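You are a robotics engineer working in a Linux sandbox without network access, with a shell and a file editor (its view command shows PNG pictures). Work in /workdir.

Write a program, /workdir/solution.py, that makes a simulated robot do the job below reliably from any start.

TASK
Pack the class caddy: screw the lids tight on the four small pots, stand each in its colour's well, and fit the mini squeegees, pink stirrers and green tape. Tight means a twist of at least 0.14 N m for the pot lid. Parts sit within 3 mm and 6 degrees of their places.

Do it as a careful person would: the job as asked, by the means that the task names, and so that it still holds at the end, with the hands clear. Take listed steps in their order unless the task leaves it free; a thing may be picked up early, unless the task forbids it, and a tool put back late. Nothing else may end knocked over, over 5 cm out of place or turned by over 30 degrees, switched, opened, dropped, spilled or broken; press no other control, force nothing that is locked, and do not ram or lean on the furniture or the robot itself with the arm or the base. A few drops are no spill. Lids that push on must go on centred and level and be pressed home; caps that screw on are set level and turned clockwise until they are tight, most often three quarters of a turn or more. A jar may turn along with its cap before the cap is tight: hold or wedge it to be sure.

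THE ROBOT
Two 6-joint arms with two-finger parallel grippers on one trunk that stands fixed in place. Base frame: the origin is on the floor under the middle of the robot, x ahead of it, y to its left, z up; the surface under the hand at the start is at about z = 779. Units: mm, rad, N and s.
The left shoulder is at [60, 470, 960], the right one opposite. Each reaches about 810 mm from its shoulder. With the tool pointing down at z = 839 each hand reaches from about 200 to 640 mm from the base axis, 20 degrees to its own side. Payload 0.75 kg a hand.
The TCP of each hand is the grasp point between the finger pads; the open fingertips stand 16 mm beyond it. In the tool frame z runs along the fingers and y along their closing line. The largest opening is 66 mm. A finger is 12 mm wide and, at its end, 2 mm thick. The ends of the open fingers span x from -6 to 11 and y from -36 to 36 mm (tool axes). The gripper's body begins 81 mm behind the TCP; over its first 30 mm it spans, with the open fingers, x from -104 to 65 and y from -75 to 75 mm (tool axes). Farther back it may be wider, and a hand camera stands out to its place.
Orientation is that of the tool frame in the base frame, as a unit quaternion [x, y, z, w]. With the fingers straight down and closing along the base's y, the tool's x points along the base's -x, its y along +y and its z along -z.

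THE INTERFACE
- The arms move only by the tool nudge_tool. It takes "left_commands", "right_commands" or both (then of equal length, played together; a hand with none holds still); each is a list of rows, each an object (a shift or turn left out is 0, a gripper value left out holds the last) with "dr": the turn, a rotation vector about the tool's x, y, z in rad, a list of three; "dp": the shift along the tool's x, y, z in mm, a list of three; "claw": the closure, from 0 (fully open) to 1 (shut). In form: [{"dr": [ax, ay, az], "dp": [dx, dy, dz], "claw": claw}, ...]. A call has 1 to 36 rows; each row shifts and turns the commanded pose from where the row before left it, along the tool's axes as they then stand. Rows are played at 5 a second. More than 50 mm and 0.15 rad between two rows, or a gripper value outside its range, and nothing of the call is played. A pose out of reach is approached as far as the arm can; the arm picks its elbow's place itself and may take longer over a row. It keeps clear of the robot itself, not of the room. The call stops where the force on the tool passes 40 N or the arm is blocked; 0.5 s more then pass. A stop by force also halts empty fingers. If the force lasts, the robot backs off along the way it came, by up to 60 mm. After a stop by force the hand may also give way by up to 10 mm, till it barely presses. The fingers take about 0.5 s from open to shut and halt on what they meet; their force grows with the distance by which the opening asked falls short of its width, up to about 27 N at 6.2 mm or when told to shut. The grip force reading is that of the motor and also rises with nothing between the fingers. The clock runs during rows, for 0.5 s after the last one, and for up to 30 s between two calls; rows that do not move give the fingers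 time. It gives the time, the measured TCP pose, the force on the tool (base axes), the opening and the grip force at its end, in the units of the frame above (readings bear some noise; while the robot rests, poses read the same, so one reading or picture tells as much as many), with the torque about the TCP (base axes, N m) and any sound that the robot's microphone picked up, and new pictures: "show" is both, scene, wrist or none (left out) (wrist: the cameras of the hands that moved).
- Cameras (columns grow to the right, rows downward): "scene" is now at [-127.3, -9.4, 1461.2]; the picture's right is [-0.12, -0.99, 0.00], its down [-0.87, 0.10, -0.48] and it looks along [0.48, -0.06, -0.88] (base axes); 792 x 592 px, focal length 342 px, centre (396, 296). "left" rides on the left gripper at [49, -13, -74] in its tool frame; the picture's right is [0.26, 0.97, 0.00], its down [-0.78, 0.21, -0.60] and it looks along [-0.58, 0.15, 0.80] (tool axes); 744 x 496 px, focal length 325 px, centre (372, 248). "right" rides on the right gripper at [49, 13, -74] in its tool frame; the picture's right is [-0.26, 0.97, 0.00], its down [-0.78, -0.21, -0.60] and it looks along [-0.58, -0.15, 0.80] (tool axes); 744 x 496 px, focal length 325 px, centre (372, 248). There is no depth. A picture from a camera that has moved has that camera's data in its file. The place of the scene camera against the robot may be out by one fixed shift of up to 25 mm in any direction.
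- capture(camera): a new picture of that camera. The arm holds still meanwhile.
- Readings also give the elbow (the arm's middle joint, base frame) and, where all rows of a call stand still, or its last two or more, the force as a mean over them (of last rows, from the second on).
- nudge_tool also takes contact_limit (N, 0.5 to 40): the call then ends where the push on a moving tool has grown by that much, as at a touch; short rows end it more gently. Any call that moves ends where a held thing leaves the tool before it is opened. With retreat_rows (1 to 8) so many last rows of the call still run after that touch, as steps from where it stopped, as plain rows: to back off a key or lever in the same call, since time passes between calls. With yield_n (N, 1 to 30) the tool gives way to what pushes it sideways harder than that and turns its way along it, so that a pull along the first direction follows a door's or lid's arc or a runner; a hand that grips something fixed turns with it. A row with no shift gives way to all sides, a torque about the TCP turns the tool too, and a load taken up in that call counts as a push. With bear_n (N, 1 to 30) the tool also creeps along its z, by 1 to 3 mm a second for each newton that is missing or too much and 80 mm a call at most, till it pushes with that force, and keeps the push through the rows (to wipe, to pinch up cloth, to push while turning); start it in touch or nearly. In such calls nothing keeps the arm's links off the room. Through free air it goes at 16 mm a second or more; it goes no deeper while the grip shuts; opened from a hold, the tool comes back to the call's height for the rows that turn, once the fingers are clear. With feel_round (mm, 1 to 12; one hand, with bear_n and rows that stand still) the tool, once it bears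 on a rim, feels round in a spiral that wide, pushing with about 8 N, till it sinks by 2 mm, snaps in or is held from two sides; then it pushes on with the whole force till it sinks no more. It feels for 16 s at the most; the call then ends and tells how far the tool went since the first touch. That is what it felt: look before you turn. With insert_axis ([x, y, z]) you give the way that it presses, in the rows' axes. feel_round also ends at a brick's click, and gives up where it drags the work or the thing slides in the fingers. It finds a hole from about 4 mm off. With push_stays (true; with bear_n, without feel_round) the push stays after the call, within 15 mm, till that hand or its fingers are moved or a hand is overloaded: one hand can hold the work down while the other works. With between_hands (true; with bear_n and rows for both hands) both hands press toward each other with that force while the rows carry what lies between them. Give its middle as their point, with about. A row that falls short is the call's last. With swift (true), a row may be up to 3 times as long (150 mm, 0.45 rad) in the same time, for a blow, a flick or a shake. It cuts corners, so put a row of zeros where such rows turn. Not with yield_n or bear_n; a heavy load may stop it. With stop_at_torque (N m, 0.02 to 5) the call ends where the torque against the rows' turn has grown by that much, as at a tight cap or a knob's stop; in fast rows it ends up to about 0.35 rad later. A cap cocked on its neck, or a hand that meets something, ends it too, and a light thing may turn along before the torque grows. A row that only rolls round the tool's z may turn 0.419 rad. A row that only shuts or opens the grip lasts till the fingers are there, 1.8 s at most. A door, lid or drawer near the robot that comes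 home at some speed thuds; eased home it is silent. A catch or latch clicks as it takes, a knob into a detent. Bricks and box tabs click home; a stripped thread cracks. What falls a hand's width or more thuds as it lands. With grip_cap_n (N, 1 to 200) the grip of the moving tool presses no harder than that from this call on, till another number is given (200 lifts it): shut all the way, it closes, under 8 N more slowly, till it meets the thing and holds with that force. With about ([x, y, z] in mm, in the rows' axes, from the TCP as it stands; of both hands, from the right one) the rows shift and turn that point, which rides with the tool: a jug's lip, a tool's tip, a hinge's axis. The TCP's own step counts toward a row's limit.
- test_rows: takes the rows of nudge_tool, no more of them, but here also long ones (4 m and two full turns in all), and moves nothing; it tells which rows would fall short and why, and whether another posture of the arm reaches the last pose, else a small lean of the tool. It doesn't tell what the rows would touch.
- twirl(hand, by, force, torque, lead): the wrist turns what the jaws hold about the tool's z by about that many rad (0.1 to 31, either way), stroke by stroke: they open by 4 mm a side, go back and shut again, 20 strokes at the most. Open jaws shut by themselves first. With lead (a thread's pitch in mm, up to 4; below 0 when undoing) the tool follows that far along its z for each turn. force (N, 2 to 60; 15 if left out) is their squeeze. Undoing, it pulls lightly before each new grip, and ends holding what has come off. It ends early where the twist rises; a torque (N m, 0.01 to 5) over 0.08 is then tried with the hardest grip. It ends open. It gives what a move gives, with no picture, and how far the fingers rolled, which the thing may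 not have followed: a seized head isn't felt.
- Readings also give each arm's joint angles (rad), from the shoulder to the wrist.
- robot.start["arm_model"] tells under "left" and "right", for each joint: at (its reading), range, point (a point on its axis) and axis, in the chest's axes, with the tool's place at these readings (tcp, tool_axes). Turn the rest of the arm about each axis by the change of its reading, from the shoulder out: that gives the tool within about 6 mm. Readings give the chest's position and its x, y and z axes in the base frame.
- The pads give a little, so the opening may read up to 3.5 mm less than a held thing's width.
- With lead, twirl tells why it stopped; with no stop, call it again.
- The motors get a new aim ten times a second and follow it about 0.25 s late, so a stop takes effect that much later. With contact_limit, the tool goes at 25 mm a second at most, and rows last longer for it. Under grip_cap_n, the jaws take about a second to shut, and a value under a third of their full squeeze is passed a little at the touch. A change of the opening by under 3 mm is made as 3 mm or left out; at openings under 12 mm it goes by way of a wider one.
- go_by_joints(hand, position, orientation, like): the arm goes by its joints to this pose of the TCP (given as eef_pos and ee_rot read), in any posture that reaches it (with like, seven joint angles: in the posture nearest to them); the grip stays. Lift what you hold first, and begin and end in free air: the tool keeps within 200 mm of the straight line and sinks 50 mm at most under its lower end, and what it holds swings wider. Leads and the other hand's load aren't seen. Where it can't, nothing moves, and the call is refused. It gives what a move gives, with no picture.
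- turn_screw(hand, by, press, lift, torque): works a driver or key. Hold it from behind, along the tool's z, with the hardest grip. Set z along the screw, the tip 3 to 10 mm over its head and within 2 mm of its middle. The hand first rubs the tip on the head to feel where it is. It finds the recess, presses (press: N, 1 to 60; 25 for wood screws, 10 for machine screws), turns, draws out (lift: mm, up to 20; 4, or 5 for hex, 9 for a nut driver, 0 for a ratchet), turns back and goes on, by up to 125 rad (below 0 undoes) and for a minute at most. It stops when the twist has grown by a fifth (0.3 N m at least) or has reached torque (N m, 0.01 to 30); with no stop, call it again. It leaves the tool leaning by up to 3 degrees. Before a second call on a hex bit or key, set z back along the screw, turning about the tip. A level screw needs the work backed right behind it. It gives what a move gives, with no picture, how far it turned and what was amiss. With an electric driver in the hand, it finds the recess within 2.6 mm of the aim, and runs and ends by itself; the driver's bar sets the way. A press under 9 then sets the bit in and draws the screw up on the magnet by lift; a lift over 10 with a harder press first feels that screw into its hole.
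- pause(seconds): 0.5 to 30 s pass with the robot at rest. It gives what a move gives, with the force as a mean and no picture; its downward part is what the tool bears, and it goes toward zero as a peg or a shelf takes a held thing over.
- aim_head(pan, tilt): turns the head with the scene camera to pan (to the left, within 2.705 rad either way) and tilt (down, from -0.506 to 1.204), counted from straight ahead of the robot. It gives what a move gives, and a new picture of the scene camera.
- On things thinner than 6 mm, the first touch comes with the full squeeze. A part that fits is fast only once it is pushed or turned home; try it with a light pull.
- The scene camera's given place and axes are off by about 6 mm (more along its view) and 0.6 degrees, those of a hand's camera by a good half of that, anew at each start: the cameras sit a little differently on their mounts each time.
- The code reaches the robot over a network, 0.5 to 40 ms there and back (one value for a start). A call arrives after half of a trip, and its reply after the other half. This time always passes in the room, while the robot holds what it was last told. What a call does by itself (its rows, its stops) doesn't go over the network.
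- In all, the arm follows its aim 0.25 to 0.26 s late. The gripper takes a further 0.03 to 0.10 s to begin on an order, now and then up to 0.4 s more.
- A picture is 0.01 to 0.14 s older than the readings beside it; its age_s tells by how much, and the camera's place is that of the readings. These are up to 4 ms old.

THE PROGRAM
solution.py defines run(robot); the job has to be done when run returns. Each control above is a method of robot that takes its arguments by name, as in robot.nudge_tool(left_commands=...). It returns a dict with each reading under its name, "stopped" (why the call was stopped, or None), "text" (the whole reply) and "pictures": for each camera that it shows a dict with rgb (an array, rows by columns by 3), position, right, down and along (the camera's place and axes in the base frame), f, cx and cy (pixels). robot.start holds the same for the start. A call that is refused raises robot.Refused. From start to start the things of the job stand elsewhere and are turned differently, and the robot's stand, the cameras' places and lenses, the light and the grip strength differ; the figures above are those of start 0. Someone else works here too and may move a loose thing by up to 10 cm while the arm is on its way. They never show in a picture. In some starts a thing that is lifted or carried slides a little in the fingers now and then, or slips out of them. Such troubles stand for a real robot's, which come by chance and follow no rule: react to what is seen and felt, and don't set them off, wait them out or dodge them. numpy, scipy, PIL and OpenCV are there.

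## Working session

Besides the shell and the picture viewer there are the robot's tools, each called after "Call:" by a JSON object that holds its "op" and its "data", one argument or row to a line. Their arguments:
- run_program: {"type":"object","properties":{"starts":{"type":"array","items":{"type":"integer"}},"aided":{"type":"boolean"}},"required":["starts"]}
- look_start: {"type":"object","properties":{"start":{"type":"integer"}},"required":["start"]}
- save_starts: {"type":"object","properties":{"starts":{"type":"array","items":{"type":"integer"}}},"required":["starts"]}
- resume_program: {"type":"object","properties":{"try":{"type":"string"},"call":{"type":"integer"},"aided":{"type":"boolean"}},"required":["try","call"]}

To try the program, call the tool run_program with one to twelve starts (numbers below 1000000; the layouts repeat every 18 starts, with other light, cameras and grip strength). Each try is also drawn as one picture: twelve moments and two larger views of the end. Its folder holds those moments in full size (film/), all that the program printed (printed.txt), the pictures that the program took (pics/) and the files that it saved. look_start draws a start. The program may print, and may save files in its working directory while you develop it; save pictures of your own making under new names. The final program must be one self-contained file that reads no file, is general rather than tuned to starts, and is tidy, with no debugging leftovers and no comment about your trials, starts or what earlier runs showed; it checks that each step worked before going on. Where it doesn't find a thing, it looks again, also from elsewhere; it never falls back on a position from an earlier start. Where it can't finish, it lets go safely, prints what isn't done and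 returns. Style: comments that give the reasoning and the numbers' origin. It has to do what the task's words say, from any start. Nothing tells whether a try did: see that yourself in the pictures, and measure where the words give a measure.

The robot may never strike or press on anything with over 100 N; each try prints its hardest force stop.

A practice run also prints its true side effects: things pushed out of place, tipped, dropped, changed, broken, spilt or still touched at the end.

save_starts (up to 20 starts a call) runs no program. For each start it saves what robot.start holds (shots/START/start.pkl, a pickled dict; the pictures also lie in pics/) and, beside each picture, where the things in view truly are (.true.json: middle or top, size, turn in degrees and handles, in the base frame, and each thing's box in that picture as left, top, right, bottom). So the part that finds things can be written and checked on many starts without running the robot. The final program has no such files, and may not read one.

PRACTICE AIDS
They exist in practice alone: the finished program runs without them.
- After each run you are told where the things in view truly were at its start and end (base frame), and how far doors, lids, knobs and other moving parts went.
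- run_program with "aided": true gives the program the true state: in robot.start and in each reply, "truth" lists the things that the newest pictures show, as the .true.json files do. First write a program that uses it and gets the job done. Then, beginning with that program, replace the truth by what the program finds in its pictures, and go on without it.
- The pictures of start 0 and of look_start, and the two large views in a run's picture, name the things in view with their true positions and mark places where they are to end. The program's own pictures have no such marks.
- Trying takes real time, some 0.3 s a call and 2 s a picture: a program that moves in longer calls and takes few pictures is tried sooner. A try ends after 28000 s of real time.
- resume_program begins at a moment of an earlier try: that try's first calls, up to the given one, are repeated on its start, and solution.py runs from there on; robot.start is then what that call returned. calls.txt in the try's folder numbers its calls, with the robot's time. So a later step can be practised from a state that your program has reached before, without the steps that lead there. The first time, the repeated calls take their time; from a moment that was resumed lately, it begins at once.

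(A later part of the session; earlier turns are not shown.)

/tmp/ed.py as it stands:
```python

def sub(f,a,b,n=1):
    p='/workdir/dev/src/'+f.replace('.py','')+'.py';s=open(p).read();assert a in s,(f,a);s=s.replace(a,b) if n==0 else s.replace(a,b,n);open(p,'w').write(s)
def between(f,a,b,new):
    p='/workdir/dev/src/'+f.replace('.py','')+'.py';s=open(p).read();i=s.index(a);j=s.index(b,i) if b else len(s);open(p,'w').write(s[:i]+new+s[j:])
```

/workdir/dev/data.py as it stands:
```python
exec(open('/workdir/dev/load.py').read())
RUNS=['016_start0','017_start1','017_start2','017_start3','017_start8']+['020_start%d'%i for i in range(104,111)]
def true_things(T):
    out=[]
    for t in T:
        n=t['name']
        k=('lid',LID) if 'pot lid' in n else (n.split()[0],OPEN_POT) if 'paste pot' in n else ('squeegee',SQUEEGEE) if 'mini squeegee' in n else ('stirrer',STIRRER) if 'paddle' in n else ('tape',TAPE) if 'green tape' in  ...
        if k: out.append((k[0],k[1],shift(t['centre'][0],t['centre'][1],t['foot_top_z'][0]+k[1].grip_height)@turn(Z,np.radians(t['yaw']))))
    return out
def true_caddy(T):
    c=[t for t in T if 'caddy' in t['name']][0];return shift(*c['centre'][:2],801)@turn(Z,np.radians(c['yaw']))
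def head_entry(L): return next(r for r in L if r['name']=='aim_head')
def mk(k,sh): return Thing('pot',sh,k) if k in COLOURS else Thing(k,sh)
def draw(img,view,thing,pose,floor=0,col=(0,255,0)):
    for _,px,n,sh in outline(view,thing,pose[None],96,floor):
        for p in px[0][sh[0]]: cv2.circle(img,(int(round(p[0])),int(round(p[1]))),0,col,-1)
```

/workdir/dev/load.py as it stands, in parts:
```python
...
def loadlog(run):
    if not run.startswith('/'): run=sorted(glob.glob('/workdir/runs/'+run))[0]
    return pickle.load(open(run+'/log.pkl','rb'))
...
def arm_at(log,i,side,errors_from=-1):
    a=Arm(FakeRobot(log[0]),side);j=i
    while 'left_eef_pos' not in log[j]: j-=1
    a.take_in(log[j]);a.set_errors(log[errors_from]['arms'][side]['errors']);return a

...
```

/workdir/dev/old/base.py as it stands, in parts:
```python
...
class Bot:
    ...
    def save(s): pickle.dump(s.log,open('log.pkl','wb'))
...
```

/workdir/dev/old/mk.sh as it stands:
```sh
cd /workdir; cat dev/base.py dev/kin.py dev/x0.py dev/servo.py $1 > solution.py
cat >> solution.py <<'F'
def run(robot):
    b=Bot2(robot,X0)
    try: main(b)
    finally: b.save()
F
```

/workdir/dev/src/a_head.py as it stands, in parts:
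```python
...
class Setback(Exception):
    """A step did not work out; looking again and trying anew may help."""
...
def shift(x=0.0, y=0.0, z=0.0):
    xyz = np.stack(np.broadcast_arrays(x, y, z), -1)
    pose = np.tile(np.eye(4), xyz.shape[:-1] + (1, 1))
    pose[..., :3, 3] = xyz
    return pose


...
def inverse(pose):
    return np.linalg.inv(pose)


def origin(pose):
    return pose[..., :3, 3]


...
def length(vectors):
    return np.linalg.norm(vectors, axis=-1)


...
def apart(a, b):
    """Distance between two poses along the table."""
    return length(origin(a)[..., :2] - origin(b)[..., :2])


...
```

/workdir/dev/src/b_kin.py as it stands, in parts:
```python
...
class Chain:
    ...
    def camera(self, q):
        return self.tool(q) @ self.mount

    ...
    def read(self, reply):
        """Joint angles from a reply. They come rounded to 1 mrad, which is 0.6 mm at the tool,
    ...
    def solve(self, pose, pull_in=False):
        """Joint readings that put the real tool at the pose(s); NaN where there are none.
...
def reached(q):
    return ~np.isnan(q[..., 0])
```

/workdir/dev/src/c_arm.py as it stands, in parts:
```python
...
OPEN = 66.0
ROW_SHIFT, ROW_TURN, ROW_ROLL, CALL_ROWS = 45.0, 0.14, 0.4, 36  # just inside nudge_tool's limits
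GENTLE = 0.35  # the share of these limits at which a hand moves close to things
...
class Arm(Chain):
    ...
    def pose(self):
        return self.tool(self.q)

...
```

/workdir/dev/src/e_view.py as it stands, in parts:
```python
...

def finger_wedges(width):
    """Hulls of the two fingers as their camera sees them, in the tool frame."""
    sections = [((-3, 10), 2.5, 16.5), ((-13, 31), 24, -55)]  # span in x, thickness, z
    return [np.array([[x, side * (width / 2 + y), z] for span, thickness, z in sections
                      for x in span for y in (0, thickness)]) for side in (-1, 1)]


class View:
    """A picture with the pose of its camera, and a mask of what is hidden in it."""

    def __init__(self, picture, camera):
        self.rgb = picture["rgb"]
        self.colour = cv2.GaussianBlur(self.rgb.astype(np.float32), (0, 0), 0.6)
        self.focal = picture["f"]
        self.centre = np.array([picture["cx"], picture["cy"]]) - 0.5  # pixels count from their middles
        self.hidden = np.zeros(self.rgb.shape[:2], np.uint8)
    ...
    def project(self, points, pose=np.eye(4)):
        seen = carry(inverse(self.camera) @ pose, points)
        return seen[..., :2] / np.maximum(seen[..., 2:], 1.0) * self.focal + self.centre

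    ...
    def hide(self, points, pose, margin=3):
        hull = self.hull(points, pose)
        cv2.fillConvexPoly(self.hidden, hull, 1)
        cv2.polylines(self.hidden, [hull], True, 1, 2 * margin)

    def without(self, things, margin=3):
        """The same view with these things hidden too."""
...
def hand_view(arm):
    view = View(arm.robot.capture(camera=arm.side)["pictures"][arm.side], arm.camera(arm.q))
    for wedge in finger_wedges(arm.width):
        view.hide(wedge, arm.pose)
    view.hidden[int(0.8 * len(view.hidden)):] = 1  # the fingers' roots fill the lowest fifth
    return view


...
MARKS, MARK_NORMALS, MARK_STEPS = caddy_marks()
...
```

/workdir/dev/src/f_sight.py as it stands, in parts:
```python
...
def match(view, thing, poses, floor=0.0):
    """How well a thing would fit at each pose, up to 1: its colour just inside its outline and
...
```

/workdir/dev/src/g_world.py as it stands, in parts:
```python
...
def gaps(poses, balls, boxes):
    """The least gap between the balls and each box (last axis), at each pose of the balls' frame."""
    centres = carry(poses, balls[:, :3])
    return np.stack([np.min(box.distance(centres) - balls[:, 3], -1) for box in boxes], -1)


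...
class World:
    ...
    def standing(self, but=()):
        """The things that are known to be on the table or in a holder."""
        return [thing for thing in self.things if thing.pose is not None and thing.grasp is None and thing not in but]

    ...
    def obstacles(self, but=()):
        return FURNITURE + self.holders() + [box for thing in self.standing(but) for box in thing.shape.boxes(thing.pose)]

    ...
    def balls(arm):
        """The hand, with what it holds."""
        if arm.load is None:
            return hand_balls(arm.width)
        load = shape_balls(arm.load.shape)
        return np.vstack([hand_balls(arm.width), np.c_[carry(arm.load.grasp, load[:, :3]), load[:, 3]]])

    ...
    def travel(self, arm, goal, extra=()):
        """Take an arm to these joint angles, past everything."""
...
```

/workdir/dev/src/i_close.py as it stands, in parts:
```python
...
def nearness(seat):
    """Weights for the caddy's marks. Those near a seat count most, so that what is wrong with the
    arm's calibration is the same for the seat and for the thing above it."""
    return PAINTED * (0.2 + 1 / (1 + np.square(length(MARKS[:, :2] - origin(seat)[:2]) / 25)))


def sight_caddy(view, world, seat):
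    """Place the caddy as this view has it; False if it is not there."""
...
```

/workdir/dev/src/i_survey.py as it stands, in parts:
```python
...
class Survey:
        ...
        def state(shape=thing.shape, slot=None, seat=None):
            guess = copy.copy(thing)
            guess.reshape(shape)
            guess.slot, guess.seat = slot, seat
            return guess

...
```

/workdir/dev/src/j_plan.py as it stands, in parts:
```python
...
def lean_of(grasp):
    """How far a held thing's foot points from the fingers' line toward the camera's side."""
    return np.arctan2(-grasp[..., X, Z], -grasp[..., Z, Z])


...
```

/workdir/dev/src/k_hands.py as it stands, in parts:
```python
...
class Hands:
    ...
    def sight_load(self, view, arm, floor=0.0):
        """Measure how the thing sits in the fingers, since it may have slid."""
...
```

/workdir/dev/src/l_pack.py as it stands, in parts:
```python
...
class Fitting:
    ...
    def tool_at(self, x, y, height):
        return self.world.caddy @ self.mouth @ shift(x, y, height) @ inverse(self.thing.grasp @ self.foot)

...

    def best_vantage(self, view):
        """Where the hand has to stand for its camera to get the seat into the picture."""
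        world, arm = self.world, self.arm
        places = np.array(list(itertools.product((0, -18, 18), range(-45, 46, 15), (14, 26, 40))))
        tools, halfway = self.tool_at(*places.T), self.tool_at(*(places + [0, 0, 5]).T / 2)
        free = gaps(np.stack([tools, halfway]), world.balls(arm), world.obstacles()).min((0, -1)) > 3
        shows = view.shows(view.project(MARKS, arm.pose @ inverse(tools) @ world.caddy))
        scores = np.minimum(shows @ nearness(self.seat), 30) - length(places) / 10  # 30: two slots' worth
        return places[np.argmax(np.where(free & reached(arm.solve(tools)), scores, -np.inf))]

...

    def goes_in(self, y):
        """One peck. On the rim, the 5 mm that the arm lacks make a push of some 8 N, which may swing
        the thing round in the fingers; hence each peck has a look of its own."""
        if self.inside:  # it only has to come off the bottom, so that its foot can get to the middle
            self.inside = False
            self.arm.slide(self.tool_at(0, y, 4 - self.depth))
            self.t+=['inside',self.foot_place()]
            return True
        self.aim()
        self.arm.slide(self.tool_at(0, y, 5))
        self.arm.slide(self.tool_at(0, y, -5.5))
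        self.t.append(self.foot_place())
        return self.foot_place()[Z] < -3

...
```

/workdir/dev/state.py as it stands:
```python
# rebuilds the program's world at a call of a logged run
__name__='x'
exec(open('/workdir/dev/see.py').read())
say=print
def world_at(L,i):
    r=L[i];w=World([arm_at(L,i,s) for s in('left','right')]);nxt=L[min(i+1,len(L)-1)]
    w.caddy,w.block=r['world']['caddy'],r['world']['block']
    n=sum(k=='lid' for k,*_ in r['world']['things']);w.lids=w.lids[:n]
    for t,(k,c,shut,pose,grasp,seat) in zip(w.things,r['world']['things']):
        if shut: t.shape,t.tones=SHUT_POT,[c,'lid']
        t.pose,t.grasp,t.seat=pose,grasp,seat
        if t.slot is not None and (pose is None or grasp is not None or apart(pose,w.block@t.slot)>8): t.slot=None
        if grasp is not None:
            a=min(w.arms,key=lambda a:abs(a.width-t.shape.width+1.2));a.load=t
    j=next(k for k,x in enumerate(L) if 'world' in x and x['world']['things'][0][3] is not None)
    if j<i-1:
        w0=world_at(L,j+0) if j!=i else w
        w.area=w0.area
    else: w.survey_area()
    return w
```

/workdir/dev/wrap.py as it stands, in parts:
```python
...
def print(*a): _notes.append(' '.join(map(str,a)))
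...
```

View /tmp/ov.png

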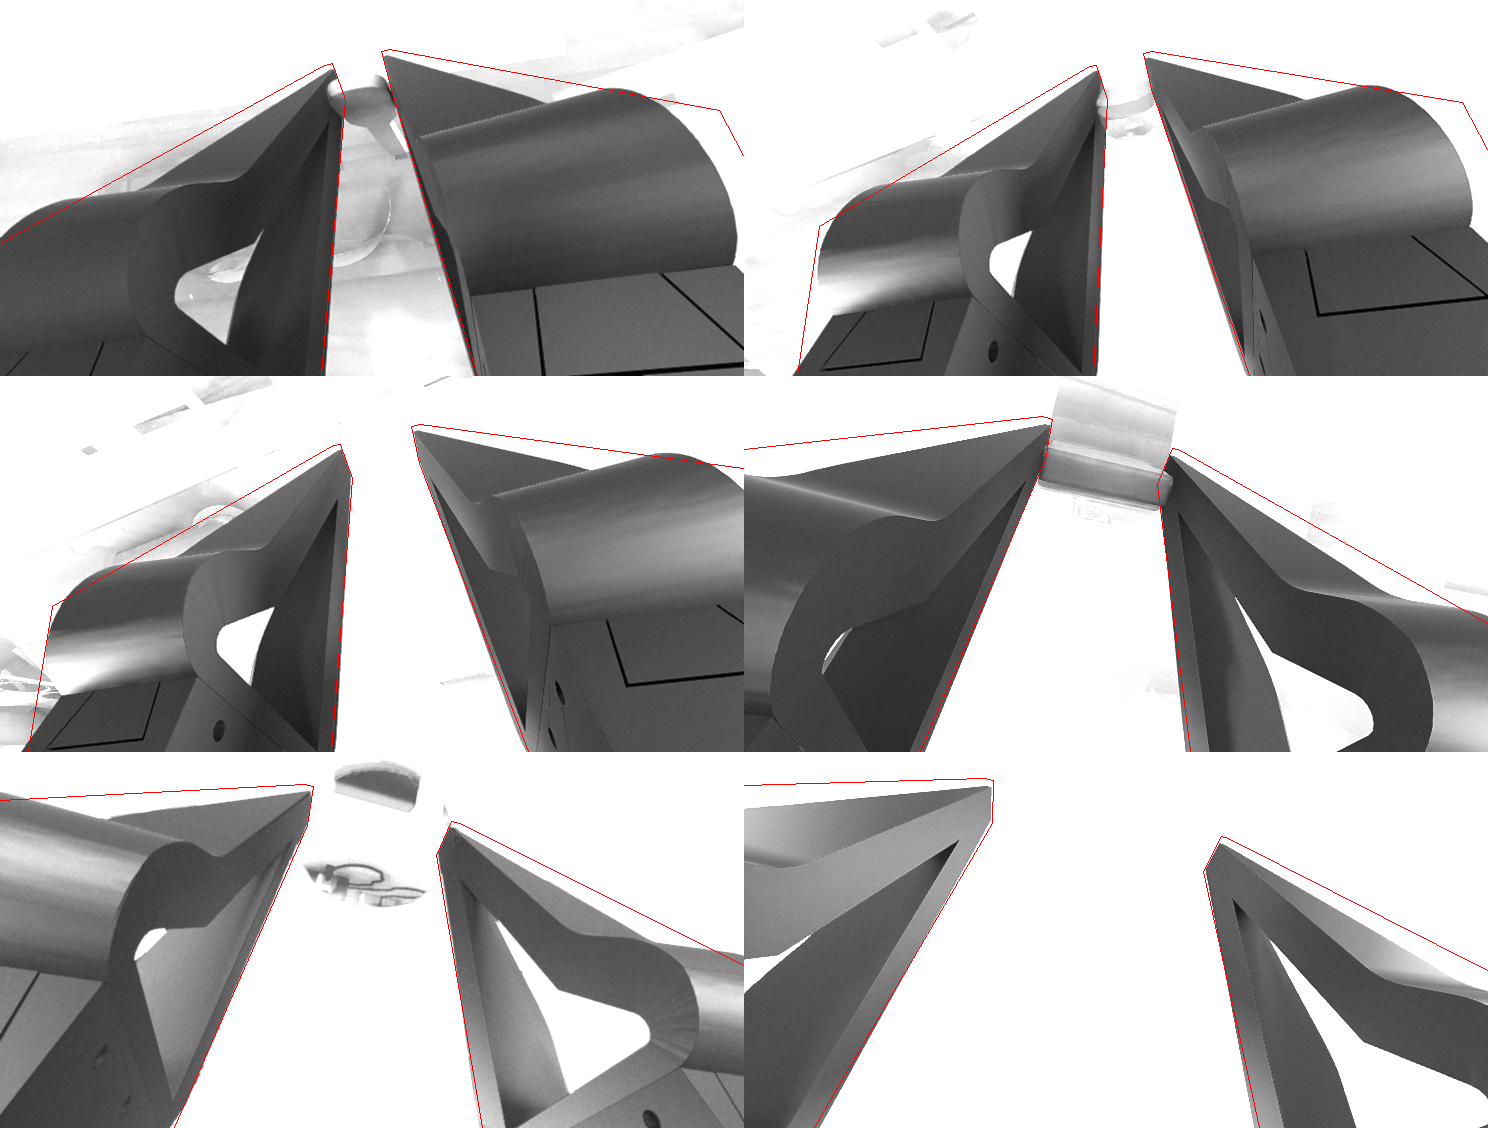

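```bash
cd /workdir; python3 - <<'E'
exec(open('/tmp/ed.py').read())
between('e_view','def finger_wedges','class View','''def finger_wedges(width):
    """Hulls of the two fingers in the tool frame, fitted to their silhouettes in the hand's camera."""
    sections = [((-3, 10), (0, 2.5), 16.5), ((-11, 25), (6, 32), -49), ((-30, 12), (8, 32), -67)]  # spans in x and y, and z
    return [np.array([[x, side * (width / 2 + y), z] for xs, ys, z in sections for x in xs for y in ys]) for side in (-1, 1)]


''')
sub('e_view',"    view.hidden[int(0.8 * len(view.hidden)):] = 1  # the fingers' roots fill the lowest fifth\n","")
between('l_pack','    def best_vantage','    def goes_in','''    def best_vantage(self, view, tried):
        """Where else the hand can stand for its camera to see the caddy past the fingers and the pots."""
        world, arm = self.world, self.arm
        places = np.array(list(itertools.product(range(-40, 41, 20), range(-60, 61, 15), (14, 26, 40))))
        ways = self.tool_at(*np.moveaxis(np.linspace(places, [0, 0, 9], 5), -1, 0))
        free = gaps(ways, world.balls(arm), world.obstacles()).min((0, -1)) > 3
        free &= reached(arm.solve(ways[0])) & (length(places[:, None] - tried).min(1) > 18)
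        scores = np.full(len(places), -np.inf)
        for i in np.flatnonzero(free):
            there = copy.copy(view)
            there.camera = ways[0, i] @ arm.mount
            shows = there.without(world.standing()).shows(there.project(MARKS, world.caddy))
            scores[i] = min(shows @ nearness(self.seat), 30) - length(places[i]) / 10  # 30: two slots' worth
        return places[np.argmax(scores)] if free.any() else tried[0]

    def aim(self):
        tried = []
        for _ in range(3):
            self.world.travel(self.arm, self.arm.solve(self.tool_at(*self.vantage)))
            view = hand_view(self.arm)
            self.hands.sight_load(view, self.arm)
            if sight_caddy(view, self.world, self.seat):
                return
            tried.append(self.vantage)
            self.vantage = self.best_vantage(view, tried)
            say('  vantage',self.vantage)
        raise Setback("the caddy is not where it was seen")

''')
E
cat > /tmp/t45.py <<'E'
exec(open('/workdir/dev/state.py').read())
say=lambda *a:None
new_view=hand_view
def old_view(arm):
    view = View(arm.robot.capture(camera=arm.side)["pictures"][arm.side], arm.camera(arm.q))
    for side in(-1,1):
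        view.hide(np.array([[x, side * (arm.width / 2 + y), z] for span, th, z in [((-3, 10), 2.5, 16.5), ((-13, 31), 24, -55)] for x in span for y in (0, th)]), arm.pose)
    view.hidden[int(0.8 * len(view.hidden)):] = 1
    return view
fits=[]
_fc=fit_caddy
def fit_caddy(*a,**k):
    f=_fc(*a,**k);fits.append(f);return f
for run in sys.argv[1:]:
  L=loadlog(run);print(run)
  for i,r in enumerate(L):
    if r['pictures'] and 'scene' not in r['pictures'] and 'aim' in r['stack']:
        out=[]
        for hv in(old_view,new_view):
            w=world_at(L,i);side=next(iter(r['pictures']));a=[x for x in w.arms if x.side==side][0]
            t=[t for t in w.things if t.grasp is not None][0];a.load=t
            a.robot.capture=lambda camera:{'pictures':{side:pic(r)}};v=hv(a)
            Hands(w).sight_load(v,a)
            foot=a.pose@t.grasp@shift(z=-t.shape.grip_height)
            seat=min(t.seats,key=lambda s:apart(w.caddy@s,foot));fits.clear()
            ok=sight_caddy(v,w,seat);f=max(fits,key=lambda f:f.count)
            out.append((ok,f.count,f.support,origin(inverse(w.caddy@seat)@foot),lean_of(t.grasp)))
        (o1,c1,s1,p1,l1),(o2,c2,s2,p2,l2)=out
        if not(o1 and o2) or length(p1-p2)>0.5 or c2<20: print(' ',i,t.name,'%.2f %.2f'%(l1,l2),o1,o2,c1,c2,'%.2f %.2f'%(s1,s2),p1[:2],(p2-p1))
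E
(python3 /tmp/t45.py 050_start204 048_start44 048_start38 048_start45 > /tmp/a.txt 2>&1 &  python3 /tmp/t45.py 050_start209 048_start52 048_start53 048_start40 048_start43 048_start51 > /tmp/b.txt 2>&1; wait); cat /tmp/a.txt /tmp/b.txt | cut -c1-130
```

```text
050_start204
  576 stirrer -0.92 -0.94 False True 0 40 0.00 1.00 [-0.53  0.74] [ 1.44 -1.34 -0.69]
  580 stirrer -0.92 -0.93 False True 0 36 0.00 1.00 [  1.77 -44.31] [ 1.33 -1.    0.25]
  589 stirrer -0.92 -0.93 False True 0 34 0.00 1.00 [-0.52 -0.81] [ 0.96 -0.89 -0.15]
  593 stirrer -0.92 -0.93 True True 19 35 1.00 0.95 [ -0.72 -46.37] [ 1.21 -0.44  0.38]
  600 stirrer -0.93 -0.93 False True 0 36 0.00 1.00 [ -0.32 -44.92] [ 0.97 -0.29  0.42]
  602 stirrer -0.92 -0.93 False True 0 35 0.00 1.00 [ -0.22 -44.83] [ 1.01 -0.58  0.53]
  611 stirrer -0.93 -0.93 False True 0 45 0.00 0.98 [-1.87  1.44] [ 1.37 -0.3   0.25]
  615 stirrer -0.93 -0.93 False True 0 34 0.00 1.00 [ -0.02 -44.56] [ 0.84 -0.32  0.42]
  624 stirrer -0.92 -0.93 False True 0 35 0.00 1.00 [-0.11 -1.19] [ 1.13 -0.24 -0.01]
  628 stirrer -0.93 -0.93 False True 0 35 0.00 1.00 [  0.39 -44.51] [ 0.87 -0.29  0.74]
  637 stirrer -0.93 -0.93 False True 0 40 0.00 1.00 [-1.97 -0.37] [ 0.99 -0.34 -0.04]
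  641 stirrer -0.93 -0.93 False True 0 34 0.00 1.00 [  1.49 -46.14] [ 0.61 -0.08  0.52]
  651 stirrer -0.92 -0.93 False True 0 25 0.00 1.00 [ 1.09 -0.63] [ 0.92 -0.48  0.04]
  655 stirrer -0.93 -0.93 False True 0 25 0.00 1.00 [ 18.4  -45.12] [ 0.63 -0.37  0.36]
  666 stirrer -0.92 -0.93 False True 0 31 0.00 1.00 [-0.06 -1.65] [ 0.67 -0.49  0.17]
  670 stirrer -0.93 -0.93 False True 0 25 0.00 1.00 [ 19.54 -45.59] [ 0.66 -0.15  0.57]
  681 stirrer -0.93 -0.93 False True 0 39 0.00 1.00 [-0.28  0.21] [0.54 0.04 0.43]
  685 stirrer -0.92 -0.93 False True 0 25 0.00 1.00 [ 18.56 -44.36] [ 0.53 -0.85  0.21]
  696 stirrer -0.92 -0.93 False True 0 30 0.00 1.00 [-0.35 -0.74] [ 0.34 -0.73 -0.01]
  700 stirrer -0.93 -0.93 False True 0 26 0.00 1.00 [ 17.58 -45.1 ] [ 0.48 -0.4   0.45]
  711 stirrer -0.93 -0.94 False True 0 24 0.00 1.00 [-0.29 -2.72] [ 0.61 -0.76 -0.48]
  715 stirrer -0.93 -0.93 False True 0 25 0.00 1.00 [ 18.35 -45.45] [ 0.43 -0.17  0.48]
  741 tape 0.52 0.52 True True 16 15 0.94 0.83 [-0.43  0.12] [-0.03 -0.01 -0.  ]
  824 squeegee -0.41 -0.64 True True 55 70 0.89 0.81 [1.05 9.55] [ -0.08 -11.05  -1.1 ]
  921 stirrer -0.91 -0.92 False True 0 39 0.00 1.00 [ 0.12 -0.55] [ 1.12 -0.54 -0.19]
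  925 stirrer -0.90 -0.92 True True 30 57 1.00 0.97 [  0.64 -44.98] [ 0.86 -0.77 -0.15]
  954 stirrer 0.49 0.49 True True 24 24 0.86 0.86 [ 1.38 -0.89] [-0.09 -0.43  0.61]
048_start44
048_start38
  365 red pot -0.12 -0.14 True True 46 48 1.00 1.00 [2.18 1.  ] [ 0.51  0.6  -0.35]
048_start45
  733 tape -0.63 -0.63 True True 51 59 0.98 0.91 [-2.   -0.32] [ 0.48 -0.28  0.02]
050_start209
048_start52
  583 stirrer -0.51 -0.50 False True 0 34 0.00 1.00 [-0.22 -1.29] [ 0.7  -1.13 -0.3 ]
  585 stirrer -0.56 -0.56 True True 46 67 0.98 0.97 [ -0.41 -21.08] [-0.32  0.45  1.18]
  590 stirrer -0.59 -0.59 True True 40 63 0.98 0.97 [ -0.36 -16.54] [-0.41  0.31  0.34]
048_start53
  602 stirrer 0.38 0.38 True True 18 18 0.64 0.64 [1.89 1.05] [-0.01 -0.12  0.21]
048_start40
  623 stirrer -0.17 -0.17 True True 52 47 0.64 0.92 [-1.   -2.27] [0.18 0.1  0.51]
048_start43
048_start51
  614 stirrer 0.38 0.38 True True 16 16 0.57 0.57 [ 1.23 -0.06] [-0.02 -0.19  0.3 ]
```

```bash
cd /workdir; grep -n "^\[857" runs/050_start204/notes.txt | cut -c1-700; python3 dev/see.py 050_start204 790-836 0.9 "(200,60,560,340)"
```

```text
141:[857 1252]   inside [ -0.38  -0.99 -11.19] home [-0.88 -5.24 -5.33] [-0.92  1.27 -5.83] home [ 0.41 -3.07 -0.6 ] [ 6.07  0.02 12.83] [ 5.07  2.84 12.72] [ 3.13  1.64 12.95] [-0.51  0.49 -3.49] home [ 0.78  1.99 -5.36] home [ 0.98  2.68 -5.65] [ 0.56  3.78 -5.59] home [ 1.13  4.6  -5.89] [-1.11  0.75 -4.44] home [ 0.51  2.56 -5.49] home [ 0.84  2.78 -5.59] [ 0.69 -0.19 -2.13] [ 0.26 -0.63 -2.67] lean -0.63
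```

View /tmp/ov.png

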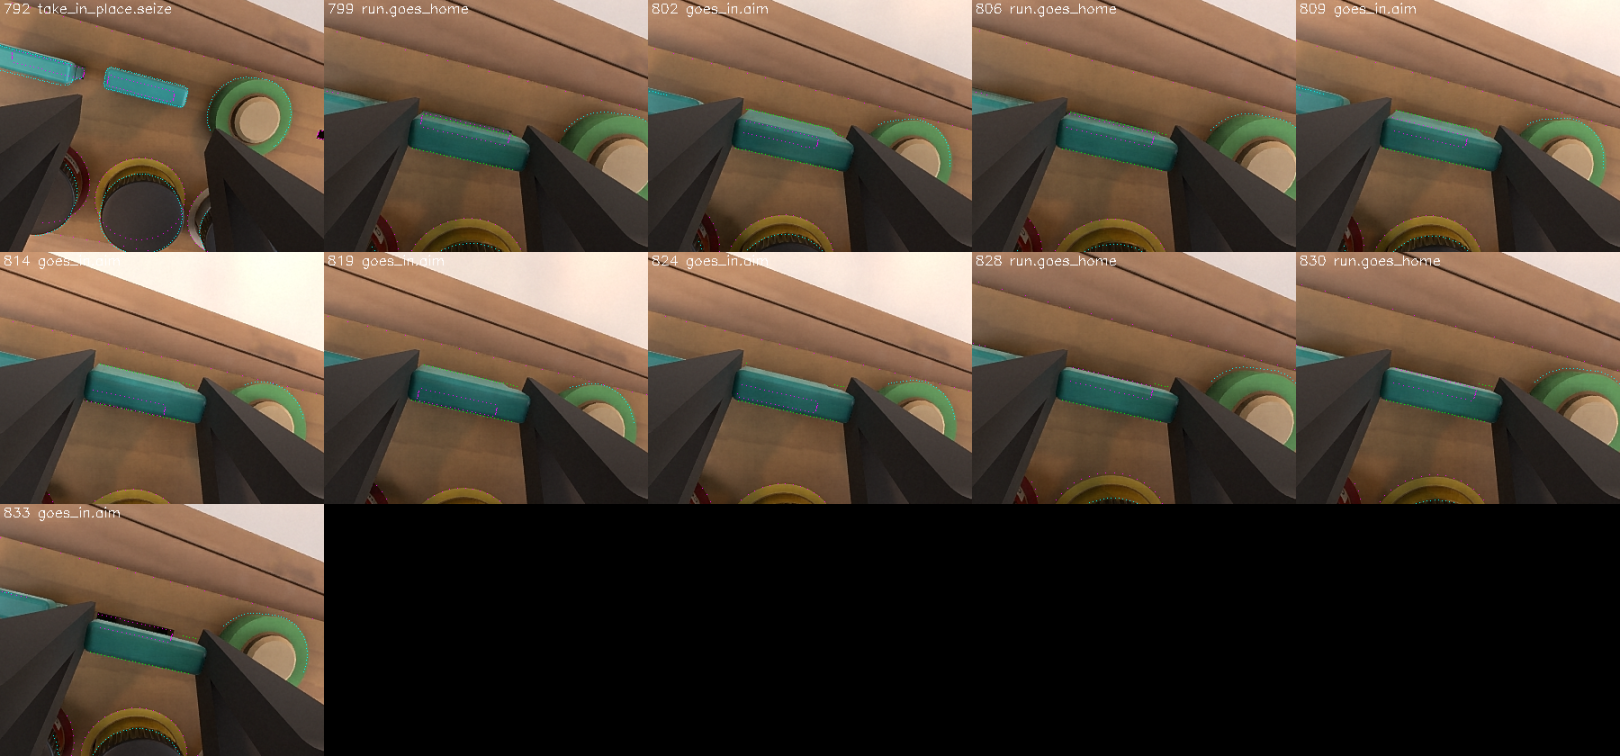

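```bash
cd /workdir; cat > /tmp/t46.py <<'E'
import re,glob,numpy as np,collections
R=collections.defaultdict(list)
for f in sorted(glob.glob('/workdir/runs/0[45]*/notes.txt')):
    l=open(f).read().split('\n')
    for i,s in enumerate(l):
        m=re.search(r'home.*lean (-?[\d.]+)',s)
        if m and i+2<len(l):
            nx=next((x for x in l[i+1:i+4] if 'seat ' in x),None)
            if nx and ('squee' in nx or 'stirr' in nx):
                v=[float(x) for x in re.findall(r'-?\d+\.\d*',nx.split('[')[2])]
                R['inside' in s,'sq' if 'squee' in nx else 'st',round(float(m[1])/0.26)].append((v[3],'True' in nx,s.count('home')))
for k in sorted(R):
    v=np.array(R[k],float);print(k[0],k[1],'lean %.2f'%(k[2]*.26),'n',len(v),'ok %.2f'%v[:,1].mean(),'mean %.3f sd %.3f'%(v[:,0].mean(),v[:,0].std()),'homes %.1f'%v[:,2].mean())
E
python3 /tmp/t46.py
```

```text
False sq lean -1.04 n 2 ok 1.00 mean 0.005 sd 0.065 homes 1.0
False sq lean 0.26 n 1 ok 1.00 mean -0.030 sd 0.000 homes 1.0
False sq lean 0.52 n 3 ok 1.00 mean -0.020 sd 0.016 homes 1.0
False sq lean 0.78 n 83 ok 0.64 mean -0.023 sd 0.076 homes 1.0
False sq lean 1.04 n 10 ok 0.80 mean -0.011 sd 0.062 homes 1.1
False st lean -1.04 n 3 ok 0.33 mean 0.003 sd 0.082 homes 1.0
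False st lean -0.78 n 1 ok 1.00 mean 0.000 sd 0.000 homes 1.0
False st lean -0.26 n 6 ok 0.67 mean -0.032 sd 0.041 homes 1.0
False st lean 0.00 n 21 ok 0.95 mean -0.005 sd 0.026 homes 1.0
False st lean 0.26 n 18 ok 0.89 mean -0.011 sd 0.035 homes 1.0
False st lean 0.52 n 38 ok 0.82 mean -0.017 sd 0.043 homes 1.0
False st lean 0.78 n 6 ok 0.67 mean -0.012 sd 0.046 homes 1.0
True sq lean -1.30 n 1 ok 1.00 mean 0.040 sd 0.000 homes 2.0
True sq lean -1.04 n 8 ok 0.75 mean 0.023 sd 0.065 homes 1.2
True sq lean -0.78 n 7 ok 0.71 mean 0.001 sd 0.080 homes 2.6
True sq lean -0.52 n 18 ok 0.50 mean 0.032 sd 0.085 homes 1.0
True sq lean -0.26 n 4 ok 1.00 mean 0.005 sd 0.030 homes 1.0
True sq lean 0.00 n 10 ok 0.60 mean 0.002 sd 0.081 homes 1.0
True sq lean 0.26 n 5 ok 0.80 mean -0.030 sd 0.057 homes 1.0
True sq lean 0.52 n 15 ok 0.60 mean -0.015 sd 0.076 homes 1.0
True sq lean 0.78 n 9 ok 0.67 mean -0.001 sd 0.067 homes 1.1
True sq lean 1.04 n 1 ok 1.00 mean 0.010 sd 0.000 homes 1.0
True st lean -1.04 n 6 ok 0.67 mean -0.013 sd 0.060 homes 1.0
True st lean -0.78 n 3 ok 0.67 mean 0.050 sd 0.042 homes 1.0
True st lean -0.52 n 4 ok 0.75 mean -0.005 sd 0.061 homes 1.2
True st lean -0.26 n 5 ok 1.00 mean -0.022 sd 0.021 homes 1.4
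True st lean 0.00 n 1 ok 1.00 mean -0.020 sd 0.000 homes 1.0
True st lean 0.26 n 1 ok 1.00 mean 0.000 sd 0.000 homes 1.0
True st lean 0.52 n 12 ok 0.92 mean 0.003 sd 0.040 homes 1.2
True st lean 0.78 n 12 ok 0.92 mean 0.005 sd 0.044 homes 1.0
True st lean 1.04 n 2 ok 0.00 mean -0.025 sd 0.005 homes 1.0
```

```bash
cd /workdir; cat > /tmp/t47.py <<'E'
exec(open('/workdir/dev/state.py').read())
import re
say=lambda *a:None
rows=[]
for f in sorted(glob.glob('/workdir/runs/04[2-9]*/log.pkl')+glob.glob('/workdir/runs/05*/log.pkl')):
    run=f.split('/')[-2]
    l=open(f.replace('log.pkl','notes.txt')).read().split('\n');L=None
    for i,s in enumerate(l):
        m=re.match(r'\[(\d+) \d+\]\s+release',s)
        if not m: continue
        nx=next((x for x in l[i+1:i+3] if 'seat ' in x),None)
        if not nx or 'squee' not in nx: continue
        L=L or loadlog(run);k=int(m[1])
        rel=[float(x) for x in re.findall(r'-?\d+\.\d*',s.split('[')[2])]
        v=[float(x) for x in re.findall(r'-?\d+\.\d*',nx.split('[')[2])]
        lean=float(re.search(r'lean (-?[\d.]+)',l[i-1])[1])
        j=k-1
        if L[j]['name']!='nudge_tool': print(run,k,L[j]['name'])
        w=world_at(L,j);t=[t for t in w.squeegees if t.grasp is not None]
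        if not t: continue
        t=t[0];side=min(w.arms,key=lambda a:abs(a.width-34.8)).side
        P=[]
        for jj in range(j,j+4):
            a=arm_at(L,jj,side);p=inverse(w.caddy)@a.pose@t.grasp
            P.append([origin(p)[1]-38,p[1,2],origin(p)[2]-30])
        P=np.array(P)
        rows.append(['inside' in l[i-1],lean,rel[1],*P[0],*(P[1]-P[0]),*(P[2]-P[1]),v[1]/35,(inverse(w.caddy)@a.pose)[1,2]])
R=np.array(rows,float);np.save('/tmp/rel.npy',R);print(len(R))
import matplotlib;matplotlib.use('Agg')
E
python3 /tmp/t47.py 2>&1 | tail -5
```

```text
Traceback (most recent call last):
  File "/tmp/t47.py", line 29, in <module>
    import matplotlib;matplotlib.use('Agg')
    ^^^^^^^^^^^^^^^^^
ModuleNotFoundError: No module named 'matplotlib'
```

```bash
cd /workdir; python3 - <<'E'
import numpy as np
np.set_printoptions(precision=3,suppress=True,linewidth=200)
R=np.load('/tmp/rel.npy');print(len(R))
names='inside lean rel_y head_y tilt z relax_dy relax_dtilt relax_dz open_dy open_dtilt open_dz result toolz_y'.split()
res=R[:,12]
print('hist',np.histogram(res,np.arange(-.17,.18,.02))[0])
for i,n in enumerate(names): print('%12s mean %.3f sd %.3f corr %.2f'%(n,R[:,i].mean(),R[:,i].std(),np.corrcoef(R[:,i],res)[0,1]))
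o=np.argsort(R[:,3])
for g in np.array_split(o,8): print('head_y %.2f foot %.2f'%(R[g,3].mean(),R[g,2].mean()),np.sort(res[g]).round(2))
E
```

```text
133
hist [ 0  6  5  4  6  7  9 13 11 19 13 13  7  5  5  5  5]
      inside mean 0.436 sd 0.496 corr -0.23
        lean mean 0.310 sd 0.652 corr 0.24
       rel_y mean -0.091 sd 0.623 corr -0.26
      head_y mean 0.360 sd 0.579 corr 0.14
        tilt mean -0.002 sd 0.003 corr 0.07
           z mean 0.349 sd 0.563 corr -0.02
    relax_dy mean -0.085 sd 0.361 corr -0.14
 relax_dtilt mean 0.001 sd 0.003 corr -0.03
    relax_dz mean 0.033 sd 0.354 corr -0.07
     open_dy mean 0.040 sd 0.206 corr 0.03
  open_dtilt mean 0.001 sd 0.002 corr 0.01
     open_dz mean 0.109 sd 0.290 corr 0.01
      result mean 0.011 sd 0.075 corr 1.00
     toolz_y mean 0.613 sd 0.203 corr 0.10
head_y -0.52 foot 0.29 [-0.11 -0.09 -0.06 -0.04 -0.04 -0.03 -0.03 -0.01 -0.01 -0.01  0.    0.    0.02  0.03  0.04  0.06  0.09]
head_y -0.15 foot -0.03 [-0.13 -0.13 -0.12 -0.1  -0.06 -0.03 -0.01  0.01  0.03  0.03  0.03  0.04  0.05  0.07  0.07  0.08  0.14]
head_y 0.05 foot 0.03 [-0.15 -0.1  -0.08 -0.08 -0.05 -0.03 -0.01 -0.    0.02  0.05  0.07  0.07  0.09  0.1   0.12  0.12  0.15]
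head_y 0.28 foot -0.06 [-0.14 -0.14 -0.13 -0.1  -0.07 -0.03 -0.01  0.01  0.02  0.02  0.03  0.04  0.1   0.1   0.14  0.14  0.16]
head_y 0.46 foot -0.36 [-0.07 -0.05 -0.03 -0.03 -0.03 -0.03 -0.02 -0.01 -0.    0.02  0.02  0.03  0.05  0.06  0.06  0.06  0.08]
head_y 0.64 foot -0.31 [-0.12 -0.07 -0.02 -0.02 -0.01 -0.01  0.02  0.02  0.03  0.03  0.03  0.04  0.06  0.11  0.14  0.14]
head_y 0.87 foot 0.05 [-0.14 -0.11 -0.08 -0.03 -0.01  0.01  0.02  0.03  0.03  0.03  0.04  0.05  0.07  0.1   0.13  0.15]
head_y 1.36 foot -0.37 [-0.15 -0.06 -0.06 -0.05 -0.04  0.02  0.02  0.02  0.04  0.06  0.06  0.08  0.09  0.12  0.16  0.16]
```

```bash
cd /workdir; cat dev/final.py; cat dev/mk.sh; ls dev; cat dev/spy.py 2>/dev/null | head -70; python3 - <<'E'
import pickle
L=pickle.load(open('/workdir/runs/050_start209/log.pkl','rb'))
for i in (510,536):
    print([t for t in L[i].get('truth',[]) if 'mini squ' in t['name']])
E
```

```text
# final.py runs : true end state in the caddy frame, from the log of an aided run
exec(open('/workdir/dev/data.py').read())
for run in sorted(sum([glob.glob('/workdir/runs/'+a) for a in sys.argv[1:]],[])):
    L=loadlog(run);T=[r for r in L if r['name']=='aim_head'][-1].get('truth')
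    if not T: continue
    C=true_caddy(T);s=[]
    for t in T:
        c=carry(inverse(C),np.array([t['centre']]))[0]
        if any(k in t['name'] for k in('mini sq','paddle','green tape')): s.append('%s %.0f %.1f z%.0f t%d'%(t['name'][:4],c[0],c[1]-38,c[2],t['tilt']))
    print(run[14:],' | '.join(sorted(s)))
cd /workdir; cat dev/src/*.py dev/wrap.py "$@" > solution.py; python3 -c "import solution"
aims.py
data.py
drops.py
exp
final.py
final.sh
load.py
mk.sh
mont.py
multi.py
old
parts.py
plan_dry.py
plan_world.py
rel.py
rel2.py
rel3.py
rel4.py
sb.sh
see.py
shapefit.py
src
state.py
trace.py
wrap.py
zoom.py
[{'name': 'mini squeegee', 'centre': [552.0, 69.0, 812.0], 'size': [36.0, 9.0, 52.0], 'yaw': -88.0, 'tilt': 4, 'foot_top_z': [786.0, 838.0]}, {'name': 'mini squeegee', 'centre': [525.0, -242.0, 810.0], 'size': [36.0, 9.0, 52.0], 'yaw': -87.0, 'tilt': 0, 'foot_top_z': [784.0, 836.0]}]
[{'name': 'mini squeegee', 'centre': [548.0, 69.0, 812.0], 'size': [36.0, 9.0, 52.0], 'yaw': -88.0, 'tilt': 8, 'foot_top_z': [785.0, 838.0]}, {'name': 'mini squeegee', 'centre': [525.0, -242.0, 810.0], 'size': [36.0, 9.0, 52.0], 'yaw': -87.0, 'tilt': 0, 'foot_top_z': [784.0, 836.0]}]
```

```bash
cd /workdir; ls -la dev/exp | tail -15; head -5 dev/rel*.py | cut -c1-200; cat dev/wrap.py
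```

```text
total 52
drwxr-xr-x 2 agent agent 4096 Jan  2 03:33 .
drwxr-xr-x 5 agent agent 4096 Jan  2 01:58 ..
-rw-r--r-- 1 agent agent 1114 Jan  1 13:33 aim.py
-rw-r--r-- 1 agent agent 1301 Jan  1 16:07 band.py
-rw-r--r-- 1 agent agent 1329 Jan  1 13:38 collect.py
-rw-r--r-- 1 agent agent  793 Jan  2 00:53 drop.py
-rw-r--r-- 1 agent agent 1579 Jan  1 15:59 keep.py
-rw-r--r-- 1 agent agent 1647 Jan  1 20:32 lean.py
-rw-r--r-- 1 agent agent  788 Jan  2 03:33 limit.py
-rw-r--r-- 1 agent agent  241 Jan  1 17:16 one.py
-rw-r--r-- 1 agent agent 1093 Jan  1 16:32 pin.py
-rw-r--r-- 1 agent agent 2507 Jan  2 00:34 pivot.py
-rw-r--r-- 1 agent agent 2439 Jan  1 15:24 strip.py
==> dev/rel.py <==
# rel.py RUNGLOB... : every release of a thin part in the caddy: state before, arm's jump, tilt after
exec(open('/workdir/dev/data.py').read())
def near(L,i,p):
    for j in range(i,-1,-1):
        if any('caddy' in t['name'] for t in L[j].get('truth',[])): C=true_caddy(L[j]['truth']);break

==> dev/rel2.py <==
# rel2.py GLOB : releases by parameter set; y in the held thing's own sense
import re
__name__='x';exec(open('/workdir/dev/rel.py').read())
rows=[]
for run in sorted(sum([glob.glob('/workdir/runs/'+g) for g in sys.argv[1:]],[])):

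==> dev/rel3.py <==
import re
__name__='x';exec(open('/workdir/dev/rel.py').read())
rows=[]
for run in sorted(sum([glob.glob('/workdir/runs/'+g) for g in sys.argv[1:]],[])):
    L=loadlog(run)

==> dev/rel4.py <==
# rel4.py GLOB : tilts after release by parameter set
import re
__name__='x';exec(open('/workdir/dev/rel.py').read())
out={}
for run in sorted(sum([glob.glob('/workdir/runs/'+g) for g in sys.argv[1:]],[])):


# ===== development only =====
import pickle, time as _time, traceback
np.set_printoptions(precision=2, suppress=True, linewidth=200)
import builtins
_notes=[]
def print(*a): _notes.append(' '.join(map(str,a)))
class Spy:
    def __init__(s,robot):
        s._r=robot; s.log=[]; s.start=robot.start; s.Refused=robot.Refused; s.world=None; s.notes=[]; s.last=robot.start
        s._add('start',{},robot.start)
    def _add(s,name,args,r):
        d={k:v for k,v in r.items() if k not in('pictures','text')}
        d['pictures']={c:{**{k:v for k,v in p.items() if k!='rgb'},'jpg':cv2.imencode('.png',p['rgb'],[cv2.IMWRITE_PNG_COMPRESSION,1])[1]} for c,p in r.get('pictures',{}).items()}
        d['more']=[l for l in r.get('text','').split('\n') if not l.startswith(('left_','right_','chest','head pan','time:','left joints','right joints'))]
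        d['name']=name; d['args']={k:(len(v) if k.endswith('commands') else v) for k,v in args.items()}
        w=s.world
        if w is not None:
            d['arms']={a.side:dict(q=a.q.copy(),aim_q=a.aim_q.copy(),errors=a.errors.copy(),width=a.width) for a in w.arms}
            d['world']=dict(caddy=w.caddy,block=w.block,things=[(t.kind,t.colour,t.shape is SHUT_POT,t.pose,t.grasp,t.seat) for t in w.things])
        d['stack']=[f.name for f in traceback.extract_stack()[:-2] if f.name not in('<module>','call')][-7:]
        s.log.append(d)
        if 'time' in r: s.last=r
        if r.get('stopped'): print('   !! call',len(s.log)-1,r['stopped'][:150])
        for l in d['more']:
            if 'thud' in l or 'crack' in l or 'sound' in l or 'click' in l: print('   !! call',len(s.log)-1,l[:150])
    def __getattr__(s,name):
        def call(**k):
            r=getattr(s._r,name)(**k); s._add(name,k,r); return r
        return call
SPY=None
_winit=World.__init__
def _w(self,arms): _winit(self,arms); SPY.world=self
World.__init__=_w
def truth(name,r=None): return [t for t in (r or SPY.last).get('truth',[]) if name in t['name']]
def say(*a): print('[%d %.0f]'%(len(SPY.log)-1,SPY.last['time']),*a)
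_run=globals().get('run')
def run(robot):
    global SPY
    SPY=Spy(robot); t=_time.process_time()
    try: (globals().get('main') or _run)(SPY)
    finally:
        pickle.dump(SPY.log,open('log.pkl','wb')); say('end; cpu %.0f'%(_time.process_time()-t),'pictures',sum(len(d['pictures']) for d in SPY.log))
        open('notes.txt','w').write('\n'.join(_notes)+'\n'); builtins.print('setbacks',sum('SETBACK' in n for n in _notes),'not done',sum('Not done' in n for n in _notes))
def fill_from_truth(w,T):
    P=lambda t,z:shift(t['centre'][0],t['centre'][1],z)@turn(Z,np.radians(t['yaw']))
    for kind,L in(('pot lid',w.lids),('squeegee',w.squeegees),('stirrer',w.stirrers),('tape',[w.tape])):
        for x,t in zip(L,[t for t in T if kind in t['name']]): x.pose=P(t,t['centre'][2]-t['size'][2]/2+x.shape.grip_height)
    for x in w.pots:
        for t in T:
            if x.colour+' paste' in t['name']: x.pose=P(t,TABLE+17)
    for t in T:
        if 'block' in t['name']: w.block=P(t,808)
```

```bash
cd /workdir; cat dev/exp/lean.py; cat dev/rel.py; ls runs | sed 's/_start.*//' | uniq -c | tr '\n' ' '
```

```text
SETS=['plain','claw','cap2','cap2wall','cap4settle','cap1']
MODE=None
_lg=Hands.let_go
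def let_go(self,arm):
    th=arm.load
    if th.seat is None or MODE=='plain': return _lg(self,arm)
    arm.relax();th.pose=arm.pose@th.grasp
    f0=arm.reply[arm.side+'_grip_force'];w0=arm.width
    if MODE=='claw': arm.grip(th.shape.width-0.6)
    else:
        arm.take_in(arm.robot.nudge_tool(**{arm.side+'_commands':[{'claw':1.0},{}]},grip_cap_n=int(MODE[3])))
    say('  soft',f0,w0,'->',arm.reply[arm.side+'_grip_force'],arm.width)
    if MODE=='cap4settle': arm.settle(FIT.tool_at(0,0,-15.5),(1,0.8,4))
    arm.grip(th.shape.width+RELEASE)
    arm.load=th.grasp=None
    arm.slide(arm.pose@shift(z=-LOOK_BACK))
    if MODE!='claw': arm.take_in(arm.robot.nudge_tool(**{arm.side+'_commands':[{'claw':1-arm.width/OPEN}]},grip_cap_n=200))
Hands.let_go=let_go
_fr=Fitting.run
def _r(s):
    global FIT;FIT=s;_fr(s)
Fitting.run=_r
def main(robot):
    global MODE
    j=Job(robot);w=j.world
    for a in w.arms: a.agree_on_aim()
    j.survey.begin()
    j.attempt('pull',j.survey.update,j.puller.run)
    for things in w.squeegees,w.stirrers:
        seat=things[0].seats[int(robot.start['left_eef_pos'][0]*10)%2];bad=True
        for k in range(18):
            MODE=SETS[k%len(SETS)]
            Fitting.LEAN,Fitting.WALL=(0.015,0.7) if 'wall' in MODE else (0,0)
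            say('SET',MODE)
            if bad: j.attempt('look',j.survey.update)
            for t in things: t.packed=False
            j.attempt('x',partial(j.pack,things,seat))
            bad=not any(t.seat is seat for t in things)
    j.attempt('clear',j.clear_hands,j.survey.head_view)
# rel.py RUNGLOB... : every release of a thin part in the caddy: state before, arm's jump, tilt after
exec(open('/workdir/dev/data.py').read())
def near(L,i,p):
    for j in range(i,-1,-1):
        if any('caddy' in t['name'] for t in L[j].get('truth',[])): C=true_caddy(L[j]['truth']);break
    ts=[t for t in L[i].get('truth',[]) if ('mini sq' in t['name'] or 'paddle' in t['name']) and length(np.array(t['centre'])[:2]-p[:2])<14]
    return (ts[0]['name'][:4],carry(inverse(C),np.array([ts[0]['centre']]))[0]-[0,38,0],ts[0]['tilt'],C) if ts else None
def releases(run):
    L=loadlog(run)
    for i,r in enumerate(L):
        st=r['stack']
        if 'let_go' in st and 'put_down' not in st and 'relax' in st or ('let_go' in st and 'put_down' not in st and 'let_go' not in L[i-1]['stack']):
            if 'let_go' in L[i-1]['stack']: continue
            s=next(k[:-9] for k in r['args'] if k.endswith('commands'));j=i
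            while 'let_go' in L[j+1]['stack']: j+=1
            A=[arm_at(L,k,s) for k in(i-1,j-2,j-1)];held=[g for k,c,sh,p,g,se in r['world']['things'] if g is not None]
            if not held: continue
            p=origin(A[0].pose@held[0]);b,m,a=near(L,i-1,p),near(L,j-2,p),near(L,j,p)
            if b and a and m:
                R=inverse(b[3])[:3,:3]
                yield run[-11:],i,s[0],b[0],lean_of(held[0]),m[1][1:],m[2],R@(origin(A[1].pose)-origin(A[0].pose)),R@(origin(A[2].pose)-origin(A[1].pose)),a[1][1],a[2]
if __name__=='__main__':
  rows=[x for g in sys.argv[1:] for run in sorted(glob.glob('/workdir/runs/'+g)) for x in releases(run)]
  for x in sorted(rows,key=lambda x:(x[3],x[-1])): print('%s %d %s %s lean %.2f before y %.1f z %.0f t%d'%(*x[:5],*x[5],x[6]),'relax',x[7].round(1),'open',x[8].round(1),'-> y %.1f t%d'%x[9:])
      1 002       1 003       1 004       1 005       1 006       1 007       1 008       1 009       1 010       1 011       1 012       1 013       1 014       1 016       4 017       1 018       1 019       7 020       1 021       1 022       1 023       1 024       3 025       1 026       1 027       1 028       1 029       4 030       3 031       4 032       4 033       6 034       4 035       4 036       4 037       6 038       4 039       8 040       4 041       8 042      10 043      10 044       1 045       1 046       1 047       8 048      10 049       2 050 
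```

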